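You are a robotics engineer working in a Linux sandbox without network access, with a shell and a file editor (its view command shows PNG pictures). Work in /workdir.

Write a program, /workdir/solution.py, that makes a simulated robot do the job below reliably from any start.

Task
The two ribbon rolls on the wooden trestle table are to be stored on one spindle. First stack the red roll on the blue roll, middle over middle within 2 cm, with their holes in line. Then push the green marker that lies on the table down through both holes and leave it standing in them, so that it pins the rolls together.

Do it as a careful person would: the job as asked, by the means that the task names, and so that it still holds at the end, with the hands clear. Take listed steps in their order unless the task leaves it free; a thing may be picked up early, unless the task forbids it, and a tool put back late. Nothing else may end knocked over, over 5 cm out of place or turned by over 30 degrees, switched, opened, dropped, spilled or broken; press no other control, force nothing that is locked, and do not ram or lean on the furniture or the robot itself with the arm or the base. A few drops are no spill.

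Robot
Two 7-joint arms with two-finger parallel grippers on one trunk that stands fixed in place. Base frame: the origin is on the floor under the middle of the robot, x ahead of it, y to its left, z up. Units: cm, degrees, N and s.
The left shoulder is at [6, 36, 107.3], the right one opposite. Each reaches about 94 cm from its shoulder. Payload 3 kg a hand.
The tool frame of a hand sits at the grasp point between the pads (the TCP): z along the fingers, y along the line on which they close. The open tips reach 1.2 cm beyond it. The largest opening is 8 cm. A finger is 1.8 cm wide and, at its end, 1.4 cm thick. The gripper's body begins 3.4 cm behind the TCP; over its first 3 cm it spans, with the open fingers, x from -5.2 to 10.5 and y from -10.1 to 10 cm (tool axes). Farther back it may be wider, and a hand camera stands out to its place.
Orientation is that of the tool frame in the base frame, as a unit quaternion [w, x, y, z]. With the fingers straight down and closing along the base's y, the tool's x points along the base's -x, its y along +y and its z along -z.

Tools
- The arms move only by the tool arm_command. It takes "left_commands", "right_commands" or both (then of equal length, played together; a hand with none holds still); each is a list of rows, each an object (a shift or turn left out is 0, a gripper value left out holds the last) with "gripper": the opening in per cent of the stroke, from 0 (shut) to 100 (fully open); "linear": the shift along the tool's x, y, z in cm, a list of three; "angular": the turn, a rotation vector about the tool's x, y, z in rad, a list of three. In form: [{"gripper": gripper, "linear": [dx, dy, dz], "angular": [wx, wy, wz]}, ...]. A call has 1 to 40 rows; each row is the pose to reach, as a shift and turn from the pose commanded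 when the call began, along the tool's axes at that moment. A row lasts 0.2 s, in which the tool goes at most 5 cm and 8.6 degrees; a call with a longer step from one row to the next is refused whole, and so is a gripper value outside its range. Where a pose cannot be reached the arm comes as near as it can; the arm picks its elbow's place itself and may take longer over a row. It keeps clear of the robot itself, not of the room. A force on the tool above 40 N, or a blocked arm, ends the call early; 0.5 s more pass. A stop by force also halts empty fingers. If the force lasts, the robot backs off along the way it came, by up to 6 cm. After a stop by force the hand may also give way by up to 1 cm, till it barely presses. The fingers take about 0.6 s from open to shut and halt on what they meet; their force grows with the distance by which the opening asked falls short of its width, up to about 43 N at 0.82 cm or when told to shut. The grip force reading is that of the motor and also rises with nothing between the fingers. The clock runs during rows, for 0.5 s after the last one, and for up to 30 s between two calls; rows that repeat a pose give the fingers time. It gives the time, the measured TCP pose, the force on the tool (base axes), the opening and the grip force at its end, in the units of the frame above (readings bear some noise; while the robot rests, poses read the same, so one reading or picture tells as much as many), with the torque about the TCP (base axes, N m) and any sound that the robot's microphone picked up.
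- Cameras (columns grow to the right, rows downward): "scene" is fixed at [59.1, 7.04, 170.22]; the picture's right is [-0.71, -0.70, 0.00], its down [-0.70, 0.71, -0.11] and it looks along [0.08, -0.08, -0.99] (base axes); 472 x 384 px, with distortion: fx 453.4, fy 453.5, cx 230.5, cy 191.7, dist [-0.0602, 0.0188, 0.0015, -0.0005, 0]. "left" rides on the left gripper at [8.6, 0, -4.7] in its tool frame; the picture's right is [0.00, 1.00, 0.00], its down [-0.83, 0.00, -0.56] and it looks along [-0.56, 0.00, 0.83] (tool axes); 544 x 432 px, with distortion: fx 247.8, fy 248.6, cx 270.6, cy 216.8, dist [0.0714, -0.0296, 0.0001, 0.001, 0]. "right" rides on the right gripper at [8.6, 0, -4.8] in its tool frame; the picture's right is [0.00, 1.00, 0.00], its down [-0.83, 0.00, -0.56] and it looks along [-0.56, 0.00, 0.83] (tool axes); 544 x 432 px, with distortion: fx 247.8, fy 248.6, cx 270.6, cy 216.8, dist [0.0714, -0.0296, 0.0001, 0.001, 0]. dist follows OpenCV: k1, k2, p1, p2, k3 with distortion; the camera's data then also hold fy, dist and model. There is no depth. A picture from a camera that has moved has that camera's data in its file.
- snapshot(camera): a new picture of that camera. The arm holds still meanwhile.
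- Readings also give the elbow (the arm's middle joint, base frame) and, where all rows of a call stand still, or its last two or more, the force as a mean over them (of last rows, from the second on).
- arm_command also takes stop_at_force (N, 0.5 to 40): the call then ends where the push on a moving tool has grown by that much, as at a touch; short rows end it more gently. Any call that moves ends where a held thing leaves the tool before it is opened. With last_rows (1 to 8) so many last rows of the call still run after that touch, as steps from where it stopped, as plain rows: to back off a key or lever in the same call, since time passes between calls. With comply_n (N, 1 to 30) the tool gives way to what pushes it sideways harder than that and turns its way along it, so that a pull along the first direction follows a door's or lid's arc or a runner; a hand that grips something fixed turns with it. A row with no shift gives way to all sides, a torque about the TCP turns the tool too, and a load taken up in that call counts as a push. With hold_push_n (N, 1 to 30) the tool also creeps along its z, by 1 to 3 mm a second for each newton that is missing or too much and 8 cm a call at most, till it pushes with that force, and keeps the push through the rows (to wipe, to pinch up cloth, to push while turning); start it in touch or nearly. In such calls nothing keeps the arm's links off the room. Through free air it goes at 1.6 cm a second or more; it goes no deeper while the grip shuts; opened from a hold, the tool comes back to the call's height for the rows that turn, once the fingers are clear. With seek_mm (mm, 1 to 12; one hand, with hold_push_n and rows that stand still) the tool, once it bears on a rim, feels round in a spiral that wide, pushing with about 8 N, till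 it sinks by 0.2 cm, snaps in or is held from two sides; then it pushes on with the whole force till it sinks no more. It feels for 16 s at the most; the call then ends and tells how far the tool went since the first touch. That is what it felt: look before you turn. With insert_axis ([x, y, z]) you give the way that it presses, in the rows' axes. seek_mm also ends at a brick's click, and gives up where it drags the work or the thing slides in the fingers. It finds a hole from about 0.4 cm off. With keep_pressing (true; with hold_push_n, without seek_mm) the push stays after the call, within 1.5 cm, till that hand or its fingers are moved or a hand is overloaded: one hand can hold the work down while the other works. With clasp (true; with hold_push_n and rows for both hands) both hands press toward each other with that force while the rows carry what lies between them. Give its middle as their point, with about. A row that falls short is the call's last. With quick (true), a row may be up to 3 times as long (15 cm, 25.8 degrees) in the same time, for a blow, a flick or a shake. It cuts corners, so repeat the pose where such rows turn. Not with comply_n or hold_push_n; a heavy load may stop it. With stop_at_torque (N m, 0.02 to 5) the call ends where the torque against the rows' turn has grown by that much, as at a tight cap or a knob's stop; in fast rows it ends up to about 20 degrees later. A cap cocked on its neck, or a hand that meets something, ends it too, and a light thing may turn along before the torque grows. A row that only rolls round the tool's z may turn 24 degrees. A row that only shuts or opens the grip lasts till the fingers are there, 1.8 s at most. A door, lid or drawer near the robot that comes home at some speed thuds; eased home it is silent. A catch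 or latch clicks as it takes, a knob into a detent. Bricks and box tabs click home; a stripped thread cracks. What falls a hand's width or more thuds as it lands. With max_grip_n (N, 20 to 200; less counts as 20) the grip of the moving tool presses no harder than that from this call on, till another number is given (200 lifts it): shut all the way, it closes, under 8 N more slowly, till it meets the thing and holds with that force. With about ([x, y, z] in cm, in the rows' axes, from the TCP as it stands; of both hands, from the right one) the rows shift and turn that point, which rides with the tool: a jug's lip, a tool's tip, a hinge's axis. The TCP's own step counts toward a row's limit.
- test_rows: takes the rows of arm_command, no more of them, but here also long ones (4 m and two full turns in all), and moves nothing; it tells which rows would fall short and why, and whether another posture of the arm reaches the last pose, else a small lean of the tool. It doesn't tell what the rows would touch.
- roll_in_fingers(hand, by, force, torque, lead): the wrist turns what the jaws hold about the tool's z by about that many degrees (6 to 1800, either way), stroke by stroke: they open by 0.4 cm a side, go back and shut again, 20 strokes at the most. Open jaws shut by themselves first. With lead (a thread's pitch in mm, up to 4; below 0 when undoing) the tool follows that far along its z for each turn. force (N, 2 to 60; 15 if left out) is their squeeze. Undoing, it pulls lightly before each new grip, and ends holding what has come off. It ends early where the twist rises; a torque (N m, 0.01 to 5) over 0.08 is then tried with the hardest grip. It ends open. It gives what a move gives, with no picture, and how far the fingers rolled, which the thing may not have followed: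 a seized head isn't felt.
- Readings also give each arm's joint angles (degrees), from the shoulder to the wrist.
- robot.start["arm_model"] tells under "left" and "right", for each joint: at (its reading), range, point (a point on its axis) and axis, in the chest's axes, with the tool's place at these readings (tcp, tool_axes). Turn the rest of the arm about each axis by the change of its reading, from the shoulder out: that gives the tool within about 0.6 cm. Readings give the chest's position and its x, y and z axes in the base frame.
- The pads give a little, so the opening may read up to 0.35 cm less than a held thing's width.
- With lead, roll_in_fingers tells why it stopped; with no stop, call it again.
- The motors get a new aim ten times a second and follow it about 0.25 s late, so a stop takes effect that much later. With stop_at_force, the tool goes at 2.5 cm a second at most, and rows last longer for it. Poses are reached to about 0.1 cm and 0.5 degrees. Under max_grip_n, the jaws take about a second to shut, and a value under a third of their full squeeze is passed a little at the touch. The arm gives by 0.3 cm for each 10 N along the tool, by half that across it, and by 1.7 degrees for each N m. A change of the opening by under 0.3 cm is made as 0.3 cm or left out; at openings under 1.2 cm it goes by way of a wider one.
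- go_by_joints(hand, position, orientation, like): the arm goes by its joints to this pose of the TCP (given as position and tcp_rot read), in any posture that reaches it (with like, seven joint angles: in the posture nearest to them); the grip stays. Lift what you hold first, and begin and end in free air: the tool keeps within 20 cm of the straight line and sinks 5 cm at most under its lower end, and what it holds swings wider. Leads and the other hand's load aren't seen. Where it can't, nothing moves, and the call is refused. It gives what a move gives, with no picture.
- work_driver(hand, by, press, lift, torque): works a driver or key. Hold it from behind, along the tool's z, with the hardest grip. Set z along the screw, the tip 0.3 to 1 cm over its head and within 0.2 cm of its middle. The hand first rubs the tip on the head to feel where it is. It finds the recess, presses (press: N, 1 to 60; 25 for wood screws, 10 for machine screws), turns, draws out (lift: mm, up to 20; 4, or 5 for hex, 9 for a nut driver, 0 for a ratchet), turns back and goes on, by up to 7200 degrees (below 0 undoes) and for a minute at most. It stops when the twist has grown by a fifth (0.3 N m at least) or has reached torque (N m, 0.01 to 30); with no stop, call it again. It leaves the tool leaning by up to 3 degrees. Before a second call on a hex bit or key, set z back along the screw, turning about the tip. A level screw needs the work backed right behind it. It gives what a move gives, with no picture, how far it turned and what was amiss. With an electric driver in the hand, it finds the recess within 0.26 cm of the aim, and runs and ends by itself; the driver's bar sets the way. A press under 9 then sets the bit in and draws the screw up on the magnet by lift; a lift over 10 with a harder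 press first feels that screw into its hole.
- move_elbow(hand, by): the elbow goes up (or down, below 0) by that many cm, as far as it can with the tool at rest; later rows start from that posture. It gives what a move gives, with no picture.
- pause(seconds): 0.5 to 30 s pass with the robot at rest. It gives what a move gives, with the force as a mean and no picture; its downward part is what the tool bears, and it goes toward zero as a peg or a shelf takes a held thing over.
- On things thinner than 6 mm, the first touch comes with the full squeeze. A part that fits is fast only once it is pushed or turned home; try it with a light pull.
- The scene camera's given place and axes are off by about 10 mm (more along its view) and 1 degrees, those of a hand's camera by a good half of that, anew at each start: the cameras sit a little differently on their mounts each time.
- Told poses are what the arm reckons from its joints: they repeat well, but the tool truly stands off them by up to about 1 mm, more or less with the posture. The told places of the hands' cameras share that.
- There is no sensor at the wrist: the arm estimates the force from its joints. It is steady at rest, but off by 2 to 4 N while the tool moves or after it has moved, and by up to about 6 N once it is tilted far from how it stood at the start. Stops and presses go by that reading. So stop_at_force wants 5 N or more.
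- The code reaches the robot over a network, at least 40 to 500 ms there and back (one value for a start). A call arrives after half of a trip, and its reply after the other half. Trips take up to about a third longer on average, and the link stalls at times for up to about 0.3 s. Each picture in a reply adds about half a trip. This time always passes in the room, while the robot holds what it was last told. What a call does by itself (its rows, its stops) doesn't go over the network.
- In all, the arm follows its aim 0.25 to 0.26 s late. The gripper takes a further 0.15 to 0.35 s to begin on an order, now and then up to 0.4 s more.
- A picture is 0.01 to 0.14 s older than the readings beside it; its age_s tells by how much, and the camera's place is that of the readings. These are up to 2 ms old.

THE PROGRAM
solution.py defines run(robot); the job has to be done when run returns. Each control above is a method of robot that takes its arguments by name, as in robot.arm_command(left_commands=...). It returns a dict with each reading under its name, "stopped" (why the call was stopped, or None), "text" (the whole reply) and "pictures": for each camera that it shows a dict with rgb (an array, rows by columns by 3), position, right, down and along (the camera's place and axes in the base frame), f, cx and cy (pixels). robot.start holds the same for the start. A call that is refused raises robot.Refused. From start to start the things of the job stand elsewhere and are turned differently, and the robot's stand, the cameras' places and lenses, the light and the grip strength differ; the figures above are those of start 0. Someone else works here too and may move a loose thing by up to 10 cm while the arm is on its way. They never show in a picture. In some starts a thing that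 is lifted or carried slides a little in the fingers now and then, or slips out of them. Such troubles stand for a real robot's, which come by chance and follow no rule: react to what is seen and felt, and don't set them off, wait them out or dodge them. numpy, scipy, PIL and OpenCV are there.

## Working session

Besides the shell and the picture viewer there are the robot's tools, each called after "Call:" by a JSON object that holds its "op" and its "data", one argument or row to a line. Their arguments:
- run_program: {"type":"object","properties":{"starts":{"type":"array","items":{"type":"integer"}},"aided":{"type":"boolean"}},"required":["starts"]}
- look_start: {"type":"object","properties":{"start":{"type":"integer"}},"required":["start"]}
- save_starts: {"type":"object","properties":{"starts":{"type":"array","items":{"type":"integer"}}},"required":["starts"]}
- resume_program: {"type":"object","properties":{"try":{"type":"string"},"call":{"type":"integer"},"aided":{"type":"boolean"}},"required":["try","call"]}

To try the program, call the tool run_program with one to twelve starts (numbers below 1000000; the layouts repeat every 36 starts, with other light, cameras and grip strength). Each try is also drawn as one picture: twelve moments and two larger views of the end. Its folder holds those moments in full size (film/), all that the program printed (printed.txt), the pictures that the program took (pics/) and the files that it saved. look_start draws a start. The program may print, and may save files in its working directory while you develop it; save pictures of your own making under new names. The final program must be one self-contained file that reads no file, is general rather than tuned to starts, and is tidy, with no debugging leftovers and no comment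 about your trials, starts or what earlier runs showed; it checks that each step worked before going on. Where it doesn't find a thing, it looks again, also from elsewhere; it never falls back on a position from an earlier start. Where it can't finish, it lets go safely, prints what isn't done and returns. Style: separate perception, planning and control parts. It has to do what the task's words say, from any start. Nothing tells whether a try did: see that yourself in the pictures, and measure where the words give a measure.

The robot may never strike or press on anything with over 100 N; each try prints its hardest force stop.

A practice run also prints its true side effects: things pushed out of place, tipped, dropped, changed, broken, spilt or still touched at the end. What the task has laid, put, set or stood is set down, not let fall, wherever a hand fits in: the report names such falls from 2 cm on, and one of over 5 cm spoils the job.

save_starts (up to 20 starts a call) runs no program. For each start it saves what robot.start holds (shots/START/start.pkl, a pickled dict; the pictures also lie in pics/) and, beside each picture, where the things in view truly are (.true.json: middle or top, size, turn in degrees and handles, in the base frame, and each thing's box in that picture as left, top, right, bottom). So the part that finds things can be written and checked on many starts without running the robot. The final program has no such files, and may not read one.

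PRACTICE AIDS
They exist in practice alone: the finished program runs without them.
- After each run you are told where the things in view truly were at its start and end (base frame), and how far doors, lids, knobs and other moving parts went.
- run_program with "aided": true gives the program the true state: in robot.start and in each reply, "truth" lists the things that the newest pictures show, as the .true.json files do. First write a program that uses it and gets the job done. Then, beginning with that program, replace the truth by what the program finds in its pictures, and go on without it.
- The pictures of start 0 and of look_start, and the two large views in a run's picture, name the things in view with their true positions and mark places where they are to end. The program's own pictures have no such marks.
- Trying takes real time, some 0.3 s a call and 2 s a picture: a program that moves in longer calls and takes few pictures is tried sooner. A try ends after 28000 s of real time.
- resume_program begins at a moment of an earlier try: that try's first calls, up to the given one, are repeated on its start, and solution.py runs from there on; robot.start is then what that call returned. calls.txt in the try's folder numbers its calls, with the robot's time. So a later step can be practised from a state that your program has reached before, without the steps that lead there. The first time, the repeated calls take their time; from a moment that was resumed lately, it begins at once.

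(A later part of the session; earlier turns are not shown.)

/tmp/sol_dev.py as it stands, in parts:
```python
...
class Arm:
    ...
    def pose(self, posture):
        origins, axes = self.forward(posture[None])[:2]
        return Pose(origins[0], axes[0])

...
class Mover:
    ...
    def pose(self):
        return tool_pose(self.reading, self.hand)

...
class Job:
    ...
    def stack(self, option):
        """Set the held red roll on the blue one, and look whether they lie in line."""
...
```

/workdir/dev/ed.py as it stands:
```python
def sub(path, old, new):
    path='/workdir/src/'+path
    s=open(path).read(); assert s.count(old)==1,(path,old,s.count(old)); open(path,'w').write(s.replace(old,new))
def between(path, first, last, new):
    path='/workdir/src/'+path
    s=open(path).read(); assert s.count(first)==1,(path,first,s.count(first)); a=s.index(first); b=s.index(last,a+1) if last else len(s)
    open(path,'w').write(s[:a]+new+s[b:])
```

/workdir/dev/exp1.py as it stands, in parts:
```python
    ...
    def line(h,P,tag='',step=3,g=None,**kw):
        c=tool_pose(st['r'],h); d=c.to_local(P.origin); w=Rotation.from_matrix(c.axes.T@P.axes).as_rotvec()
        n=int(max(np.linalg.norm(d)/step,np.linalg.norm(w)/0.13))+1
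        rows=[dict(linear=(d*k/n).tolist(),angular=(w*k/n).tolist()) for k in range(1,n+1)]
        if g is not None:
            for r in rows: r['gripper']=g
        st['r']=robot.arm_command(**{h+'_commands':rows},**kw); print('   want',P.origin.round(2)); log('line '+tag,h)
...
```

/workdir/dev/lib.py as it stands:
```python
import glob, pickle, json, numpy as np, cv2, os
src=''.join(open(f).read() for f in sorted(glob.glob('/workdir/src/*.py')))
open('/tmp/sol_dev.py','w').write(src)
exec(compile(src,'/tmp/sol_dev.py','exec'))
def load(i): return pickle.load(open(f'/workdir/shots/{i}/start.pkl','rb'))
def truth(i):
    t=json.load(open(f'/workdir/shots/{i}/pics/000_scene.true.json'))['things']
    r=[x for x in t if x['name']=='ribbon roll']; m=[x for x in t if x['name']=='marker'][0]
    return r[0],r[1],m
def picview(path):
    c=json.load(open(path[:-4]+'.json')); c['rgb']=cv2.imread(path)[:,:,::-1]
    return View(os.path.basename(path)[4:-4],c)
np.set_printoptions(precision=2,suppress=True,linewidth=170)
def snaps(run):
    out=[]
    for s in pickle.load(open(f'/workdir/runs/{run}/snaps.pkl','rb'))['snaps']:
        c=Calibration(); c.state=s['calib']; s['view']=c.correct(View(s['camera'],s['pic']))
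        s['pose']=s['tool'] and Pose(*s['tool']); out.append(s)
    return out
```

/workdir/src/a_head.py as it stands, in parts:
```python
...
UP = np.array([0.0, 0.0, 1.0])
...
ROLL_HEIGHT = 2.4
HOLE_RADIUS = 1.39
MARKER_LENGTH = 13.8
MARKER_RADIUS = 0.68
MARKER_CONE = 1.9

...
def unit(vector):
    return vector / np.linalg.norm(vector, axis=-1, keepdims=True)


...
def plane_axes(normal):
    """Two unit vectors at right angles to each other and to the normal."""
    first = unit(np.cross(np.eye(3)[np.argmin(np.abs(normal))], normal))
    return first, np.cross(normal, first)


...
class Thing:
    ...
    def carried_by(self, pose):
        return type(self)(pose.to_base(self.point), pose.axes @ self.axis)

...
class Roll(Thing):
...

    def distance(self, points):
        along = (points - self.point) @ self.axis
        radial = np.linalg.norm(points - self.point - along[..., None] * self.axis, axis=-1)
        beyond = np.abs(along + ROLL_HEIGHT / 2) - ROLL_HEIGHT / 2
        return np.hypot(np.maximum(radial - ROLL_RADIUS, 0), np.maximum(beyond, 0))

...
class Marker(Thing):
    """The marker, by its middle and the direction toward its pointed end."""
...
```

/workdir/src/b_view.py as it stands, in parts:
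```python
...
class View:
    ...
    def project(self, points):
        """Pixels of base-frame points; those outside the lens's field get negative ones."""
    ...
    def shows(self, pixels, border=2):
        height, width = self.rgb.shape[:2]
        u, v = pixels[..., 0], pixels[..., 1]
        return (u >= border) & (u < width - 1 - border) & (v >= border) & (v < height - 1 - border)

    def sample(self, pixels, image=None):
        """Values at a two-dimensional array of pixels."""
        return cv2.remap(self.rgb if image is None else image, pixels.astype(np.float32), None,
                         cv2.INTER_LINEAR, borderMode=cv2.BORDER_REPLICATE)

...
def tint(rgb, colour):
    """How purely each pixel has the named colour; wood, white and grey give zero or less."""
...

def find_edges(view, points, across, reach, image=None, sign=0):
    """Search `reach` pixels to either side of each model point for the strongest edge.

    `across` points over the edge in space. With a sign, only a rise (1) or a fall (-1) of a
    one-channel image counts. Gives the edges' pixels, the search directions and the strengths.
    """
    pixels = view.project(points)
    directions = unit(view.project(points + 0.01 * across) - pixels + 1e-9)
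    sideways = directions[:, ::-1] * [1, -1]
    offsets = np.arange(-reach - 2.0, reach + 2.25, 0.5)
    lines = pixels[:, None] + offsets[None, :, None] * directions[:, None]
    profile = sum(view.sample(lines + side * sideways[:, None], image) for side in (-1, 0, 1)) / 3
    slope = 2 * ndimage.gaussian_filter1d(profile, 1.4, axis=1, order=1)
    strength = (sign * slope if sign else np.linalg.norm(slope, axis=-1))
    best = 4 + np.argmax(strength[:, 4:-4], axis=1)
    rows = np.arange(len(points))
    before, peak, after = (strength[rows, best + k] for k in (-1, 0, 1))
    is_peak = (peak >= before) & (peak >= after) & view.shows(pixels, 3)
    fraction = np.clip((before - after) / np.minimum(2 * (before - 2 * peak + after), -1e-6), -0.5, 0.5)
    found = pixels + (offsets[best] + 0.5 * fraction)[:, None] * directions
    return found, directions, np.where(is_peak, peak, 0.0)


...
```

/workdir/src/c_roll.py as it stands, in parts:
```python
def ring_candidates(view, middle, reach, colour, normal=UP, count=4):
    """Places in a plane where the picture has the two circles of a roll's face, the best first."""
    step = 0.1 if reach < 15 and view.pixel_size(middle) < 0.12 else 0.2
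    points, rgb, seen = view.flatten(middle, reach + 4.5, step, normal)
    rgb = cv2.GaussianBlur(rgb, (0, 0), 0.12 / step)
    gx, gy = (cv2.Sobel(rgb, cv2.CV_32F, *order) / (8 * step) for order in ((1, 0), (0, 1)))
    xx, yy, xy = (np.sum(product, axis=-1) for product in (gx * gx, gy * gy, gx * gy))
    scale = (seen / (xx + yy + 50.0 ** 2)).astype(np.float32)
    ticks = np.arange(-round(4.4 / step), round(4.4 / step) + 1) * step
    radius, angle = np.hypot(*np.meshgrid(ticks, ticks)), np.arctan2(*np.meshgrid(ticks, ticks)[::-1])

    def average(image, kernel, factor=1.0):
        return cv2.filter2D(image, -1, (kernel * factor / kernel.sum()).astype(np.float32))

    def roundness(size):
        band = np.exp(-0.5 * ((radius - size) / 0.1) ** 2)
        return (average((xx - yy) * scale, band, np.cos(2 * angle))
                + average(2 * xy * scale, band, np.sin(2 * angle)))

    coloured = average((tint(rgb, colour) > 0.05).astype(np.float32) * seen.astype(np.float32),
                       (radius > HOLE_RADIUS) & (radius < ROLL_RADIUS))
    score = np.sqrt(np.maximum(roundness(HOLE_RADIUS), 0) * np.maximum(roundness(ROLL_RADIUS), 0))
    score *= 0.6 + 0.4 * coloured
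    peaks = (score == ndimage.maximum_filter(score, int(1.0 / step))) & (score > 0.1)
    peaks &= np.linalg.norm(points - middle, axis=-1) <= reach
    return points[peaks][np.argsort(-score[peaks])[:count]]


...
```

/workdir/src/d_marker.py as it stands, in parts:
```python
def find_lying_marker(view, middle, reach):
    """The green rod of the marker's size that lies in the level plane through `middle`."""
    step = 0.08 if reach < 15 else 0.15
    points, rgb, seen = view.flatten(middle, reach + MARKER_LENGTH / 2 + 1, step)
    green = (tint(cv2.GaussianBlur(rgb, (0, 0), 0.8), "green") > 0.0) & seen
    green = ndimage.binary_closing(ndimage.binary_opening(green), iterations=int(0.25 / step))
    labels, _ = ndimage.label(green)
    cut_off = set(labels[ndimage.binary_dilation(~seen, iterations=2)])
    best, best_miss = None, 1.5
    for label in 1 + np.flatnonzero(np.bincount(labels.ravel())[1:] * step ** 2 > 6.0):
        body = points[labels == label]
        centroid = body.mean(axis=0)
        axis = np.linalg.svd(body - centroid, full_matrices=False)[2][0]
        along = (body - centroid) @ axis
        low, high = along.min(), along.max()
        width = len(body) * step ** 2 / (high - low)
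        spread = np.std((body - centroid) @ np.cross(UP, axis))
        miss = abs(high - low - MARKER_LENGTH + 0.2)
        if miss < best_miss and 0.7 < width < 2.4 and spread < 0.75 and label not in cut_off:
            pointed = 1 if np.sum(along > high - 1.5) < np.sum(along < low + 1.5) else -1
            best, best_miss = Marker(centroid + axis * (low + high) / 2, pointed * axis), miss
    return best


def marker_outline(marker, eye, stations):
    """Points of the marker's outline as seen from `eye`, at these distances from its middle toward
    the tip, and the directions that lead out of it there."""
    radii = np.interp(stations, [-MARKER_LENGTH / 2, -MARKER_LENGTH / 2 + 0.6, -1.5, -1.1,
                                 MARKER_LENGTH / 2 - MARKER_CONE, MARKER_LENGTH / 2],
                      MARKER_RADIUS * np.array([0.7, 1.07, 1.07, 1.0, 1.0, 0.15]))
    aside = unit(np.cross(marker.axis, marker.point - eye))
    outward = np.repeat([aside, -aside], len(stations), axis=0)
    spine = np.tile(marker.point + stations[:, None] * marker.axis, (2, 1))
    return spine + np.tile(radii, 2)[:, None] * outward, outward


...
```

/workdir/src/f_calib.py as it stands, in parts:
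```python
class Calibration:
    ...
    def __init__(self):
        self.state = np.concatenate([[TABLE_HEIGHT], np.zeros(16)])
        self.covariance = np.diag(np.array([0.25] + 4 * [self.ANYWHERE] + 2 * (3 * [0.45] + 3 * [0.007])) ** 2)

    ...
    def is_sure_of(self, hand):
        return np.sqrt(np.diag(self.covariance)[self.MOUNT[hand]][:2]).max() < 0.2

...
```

View /workdir/dev/t.png

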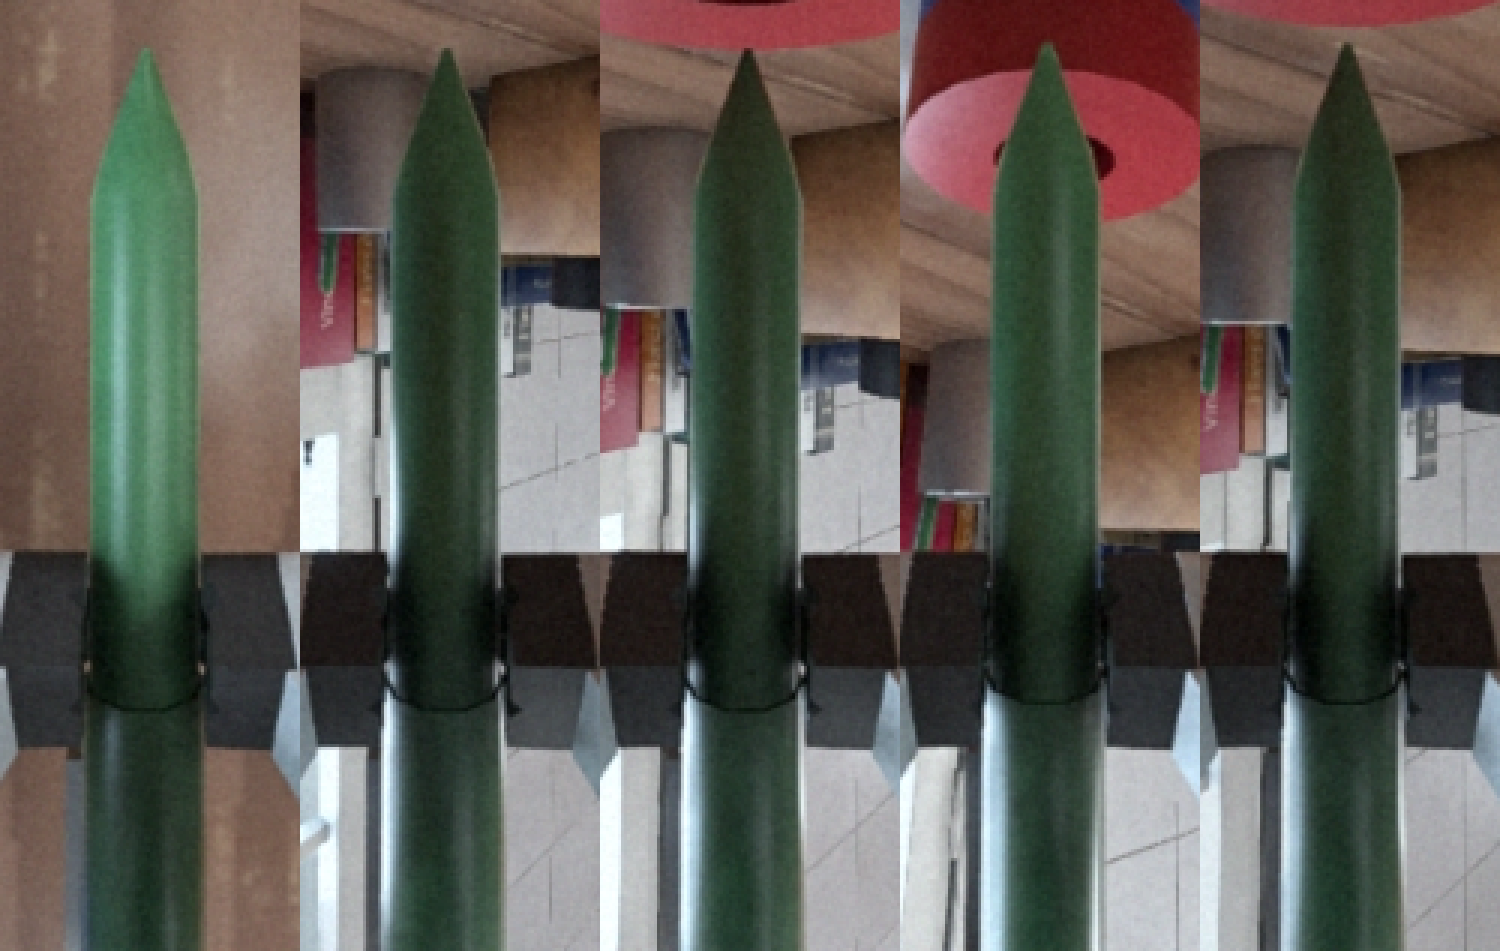

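```bash
cd /workdir && python3 - <<'E'
import sys; sys.path.insert(0,'dev')
from ed import *
sub('a_head.py','MARKER_RADIUS = 0.68\nMARKER_CONE = 1.9','MARKER_RADIUS = 0.71\nMARKER_CONE = 1.95')
sub('f_calib.py','np.array([0.25] + 4 * [self.ANYWHERE] + 2 * (3 * [0.45] + 3 * [0.007]))','np.array([0.12] + 4 * [self.ANYWHERE] + 2 * ([0.3, 0.3, 0.7] + 3 * [0.007]))')
sub('f_calib.py','.max() < 0.2','.max() < 0.17')
sub('d_marker.py','Marker(centroid + axis * (low + high) / 2, pointed * axis), miss','Marker(centroid + axis * ((low + high) / 2 + 0.15 * pointed), pointed * axis), miss')
between('d_marker.py','def marker_outline',None,'''def marker_outline(markers, eye, stations):
    """For a batch of markers, the points of the outline as seen from `eye`, at these distances from
    the middle toward the tip, and the directions that lead out of it there."""
    half = MARKER_LENGTH / 2

    def radius(at):
        return np.interp(at, [-half, -half + 0.6, -1.5, -1.1, half - MARKER_CONE, half],
                         MARKER_RADIUS * np.array([0.7, 1.07, 1.07, 1.0, 1.0, 0.06]))[:, None]

    point, axis = markers.point[:, None], markers.axis[:, None]
    aside = unit(np.cross(axis, point - eye))
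    spine, taper = point + stations[:, None] * axis, (radius(stations - 0.05) - radius(stations + 0.05)) / 0.1
    return (np.concatenate([spine + side * radius(stations) * aside for side in (1, -1)], axis=1),
            np.concatenate([unit(side * aside + taper * axis) for side in (1, -1)], axis=1))


class MarkerMatch:
    """Scores poses of the marker by how well a stretch of it agrees with a picture: green within the
    outline and none outside it or past the stretch's end, and an edge along it. The best score is 1."""

    def __init__(self, view, sense, stretch):
        self.view, self.sense = view, sense
        self.stations = sense * (MARKER_LENGTH / 2 - stretch)
        smooth = cv2.GaussianBlur(view.rgb, (0, 0), 0.9)
        self.green = np.clip(0.5 + 12 * tint(smooth, "green"), 0, 1).astype(np.float32)
        self.edges = cv2.GaussianBlur(edge_field(smooth, 6.0), (0, 0), 0.7)

    def scores(self, markers):
        view = self.view
        points, outward = marker_outline(markers, view.pose.origin, self.stations)
        inside, outside = view.project(points - 0.2 * outward), view.project(points + 0.2 * outward)
        steps = self.sense * np.array([-0.5, -0.25, 0.25, 0.5])[:, None]
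        at_end = view.sample(view.project(markers.end(self.sense)[:, None] + steps * markers.axis[:, None]), self.green)
        x, y = np.moveaxis(unit(outside - inside + 1e-9), -1, 0)
        edges = view.sample((inside + outside) / 2, self.edges)
        along_outline = (view.sample(inside, self.green) - view.sample(outside, self.green)
                         + edges[..., 0] * (x * x - y * y) + edges[..., 1] * 2 * x * y)
        return 0.45 * np.mean(along_outline * view.shows(outside), axis=1) + at_end @ [0.05, 0.05, -0.05, -0.05]

    def search(self, build, ticks, reluctance=0.0):
        """The best of the markers that `build` makes from a grid of values, which is then made finer.
        `reluctance` is what each value costs. Gives the marker, its values and its score."""
        for _ in range(3):
            values = np.stack(np.meshgrid(*ticks), axis=-1).reshape(-1, len(ticks))
            markers = build(*values.T[..., None])
            scores = self.scores(markers) - np.sum(np.abs(values) * reluctance, axis=1)
            best = int(np.argmax(scores))
            ticks = [value + np.linspace(-1, 1, 7) * (old[1] - old[0]) for value, old in zip(values[best], ticks)]
        return Marker(markers.point[best], markers.axis[best]), values[best], float(scores[best])


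def marker_through(end, other_point, sense):
    """The marker that has that end at a place and passes through another point."""
    outward = unit(end - other_point)
    return Marker(end - MARKER_LENGTH / 2 * outward, sense * outward)


def find_marker_end(view, tool, last, sense):
    """Where the holding hand's camera sees the free end of the marker. It can't tell the distance well,
    so it gives the place on the marker's `last` axis that lies in that direction, and also a rough
    measure of how much farther away the end seems to be."""
    eye, pinch = view.pose.origin, last.nearest_to(tool.origin)
    reach = np.linalg.norm(last.end(sense) - pinch)

    def on_axis(slide, aside):
        return last.end(sense) + slide * sense * last.axis + aside * tool.axes[:, 1]

    def build(slide, aside, farther):
        end = on_axis(slide, aside)
        return marker_through(end + farther * unit(end - eye), pinch, sense)

    ticks = np.arange(3.5, MARKER_LENGTH, 0.12) - reach, np.linspace(-0.32, 0.32, 9), np.linspace(-3, 4, 8)
    _, values, score = MarkerMatch(view, sense, np.linspace(0.15, 3.0, 14)).search(build, ticks, [0.01, 0, 0.02])
    return (on_axis(*values[:2]), values[2]) if score > 0.35 else (None, 0.0)


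def find_held_marker(view, tool, last, sense, other_eye):
    """The marker between the fingers, as the free hand's camera sees it from the side. Its free end
    lies on the line from `other_eye` through the place where the `last` marker has it."""
    pinch, normal = last.nearest_to(tool.origin), np.cross(tool.axes[:, 1], last.axis)
    reach = np.linalg.norm(last.end(sense) - pinch)
    stretch = np.linspace(0.8, MARKER_LENGTH - 0.8, 30)

    def build(farther, sink):
        end = last.end(sense) + farther * unit(last.end(sense) - other_eye)
        return marker_through(end, pinch + sink * normal, sense)

    match = MarkerMatch(view, sense, stretch[np.abs(stretch - reach) > 1.5])
    marker, _, score = match.search(build, (np.arange(-6, 6, 0.15), np.arange(-1.5, 1.6, 0.15)))
    return marker if score > 0.25 else None


def find_standing_marker(view, stack, sense):
    """The marker standing on the table in the hole of the stack, with that end down."""
    first, second = plane_axes(UP)
    play = HOLE_RADIUS - MARKER_RADIUS

    def build(x, y, foot):
        offset = np.clip(x, -play, play) * first + np.clip(y, -play, play) * second
        return marker_through(stack.point - 2 * ROLL_HEIGHT * UP + foot * offset, stack.point + offset, sense)

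    match = MarkerMatch(view, -sense, np.linspace(0.2, MARKER_LENGTH - 2 * ROLL_HEIGHT - 0.6, 24))
    across = np.linspace(-play, play, 13)
    marker, _, score = match.search(build, (across, across, np.linspace(-1.6, 0.8, 9)))
    return marker if score > 0.35 else None


''')
sub('a_head.py','''    def distance(self, points):
        offset = points - self.point
''','''    def nearest_to(self, place):
        return self.point + ((place - self.point) @ self.axis) * self.axis

    def distance(self, points):
        offset = points - self.point
''')
sub('b_view.py','def find_edges','''def edge_field(rgb, faint):
    """For each pixel, the cosine and sine of twice the direction across the edge there, shrunk
    where the colour changes by less than `faint` from pixel to pixel."""
    gx, gy = (cv2.Sobel(rgb, cv2.CV_32F, *order) / 8 for order in ((1, 0), (0, 1)))
    xx, yy, xy = (np.sum(product, axis=-1) for product in (gx * gx, gy * gy, gx * gy))
    return np.dstack([xx - yy, 2 * xy]) / (xx + yy + np.float32(faint) ** 2)[..., None]


def find_edges''')
between('c_roll.py','    rgb = cv2.GaussianBlur(rgb, (0, 0), 0.12 / step)','    ticks =','''    rgb = cv2.GaussianBlur(rgb, (0, 0), 0.12 / step)
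    edges = edge_field(rgb, 50.0 * step) * seen[..., None]
''')
sub('c_roll.py','''        return (average((xx - yy) * scale, band, np.cos(2 * angle))
                + average(2 * xy * scale, band, np.sin(2 * angle)))''','''        return average(edges[..., 0], band, np.cos(2 * angle)) + average(edges[..., 1], band, np.sin(2 * angle))''')
E
cd dev && cat > t_end.py <<'E'
from lib import *
import sys,time
_s=MarkerMatch.search
def search(self,*a,**k):
    r=_s(self,*a,**k); print('   values',r[1],'score',round(r[2],2),end=' '); return r
MarkerMatch.search=search
for s in snaps('005_start1'):
    if s['load'] and s['load'][0]=='marker':
        m=Marker(np.array([0.33,0,1.28]),np.array([0.839,0,0.545])).carried_by(s['pose'])
        t=time.time(); print(s['n'],end=''); find_marker_end(s['view'],s['pose'],m,1); print(round(time.time()-t,2))
E
python3 t_end.py
```

```text
69   values [ 0.06 -0.02  0.  ] score 0.91 0.16
74   values [0.01 0.07 0.  ] score 0.89 0.1
93   values [0.05 0.04 0.  ] score 0.91 0.1
96   values [0.01 0.01 0.33] score 0.91 0.11
98   values [0.02 0.01 0.11] score 0.9 0.1
103   values [-0.   -0.05  0.  ] score 0.92 0.11
105   values [-0.    0.04  0.  ] score 0.86 0.1
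128   values [ 0.16  0.01 -0.11] score 0.91 0.11
131   values [0.05 0.   0.  ] score 0.92 0.11
133   values [-0.    0.01  0.  ] score 0.81 0.1
136   values [ 0.09 -0.01  0.  ] score 0.91 0.1
138   values [0.06 0.   0.  ] score 0.89 0.11
141   values [0.08 0.   0.  ] score 0.92 0.11
144   values [0.06 0.01 0.  ] score 0.91 0.11
146   values [ 0.12 -0.01  0.  ] score 0.89 0.1
151   values [0.05 0.01 0.  ] score 0.92 0.1
153   values [0.09 0.04 0.  ] score 0.88 0.1
158   values [0.05 0.01 0.  ] score 0.91 0.11
176   values [ 0.16 -0.01  0.  ] score 0.92 0.1
181   values [ 0.12 -0.05  0.22] score 0.9 0.1
183   values [ 0.04 -0.02  0.  ] score 0.9 0.1
205   values [ 0.12 -0.01  0.  ] score 0.9 0.11
```

```bash
cd /workdir/dev && cat > t_map.py <<'E'
from lib import *
import sys
ims=[]
for run in sys.argv[1:]:
    d=pickle.load(open(f'/workdir/runs/{run}/snaps.pkl','rb'))
    h,inl=d['room'],d['inland']
    im=cv2.applyColorMap(np.clip(h*7,0,255).astype(np.uint8),cv2.COLORMAP_TURBO); im[h==0]=0; im[(h==0)&(inl>0)]=(70,70,70); im[(h==0)&(inl>=6)]=(110,110,110)
    im=cv2.resize(im,None,fx=3,fy=3,interpolation=cv2.INTER_NEAREST)
    for k,(p,a) in d['snaps'][3]['things'].items():
        c={'red':(0,0,255),'blue':(255,0,0),'marker':(0,255,0)}[k]; f=lambda q:(int((q[1]+130)*3),int(q[0]*3))
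        cv2.line(im,f(p-7*a),f(p+7*a),c,3) if k=='marker' else cv2.circle(im,f(p),10,c,2)
    im=np.ascontiguousarray(im[60:,90:620][::-1,::-1]); cv2.putText(im,run,(5,15),0,0.5,(255,255,255)); ims.append(im)
cols=min(3,len(ims))
while len(ims)%cols: ims.append(ims[0]*0)
cv2.imwrite('t.png',np.vstack([np.hstack(ims[i:i+cols]) for i in range(0,len(ims),cols)]))
E
python3 t_map.py 005_start1
```

```text
(no output)
```

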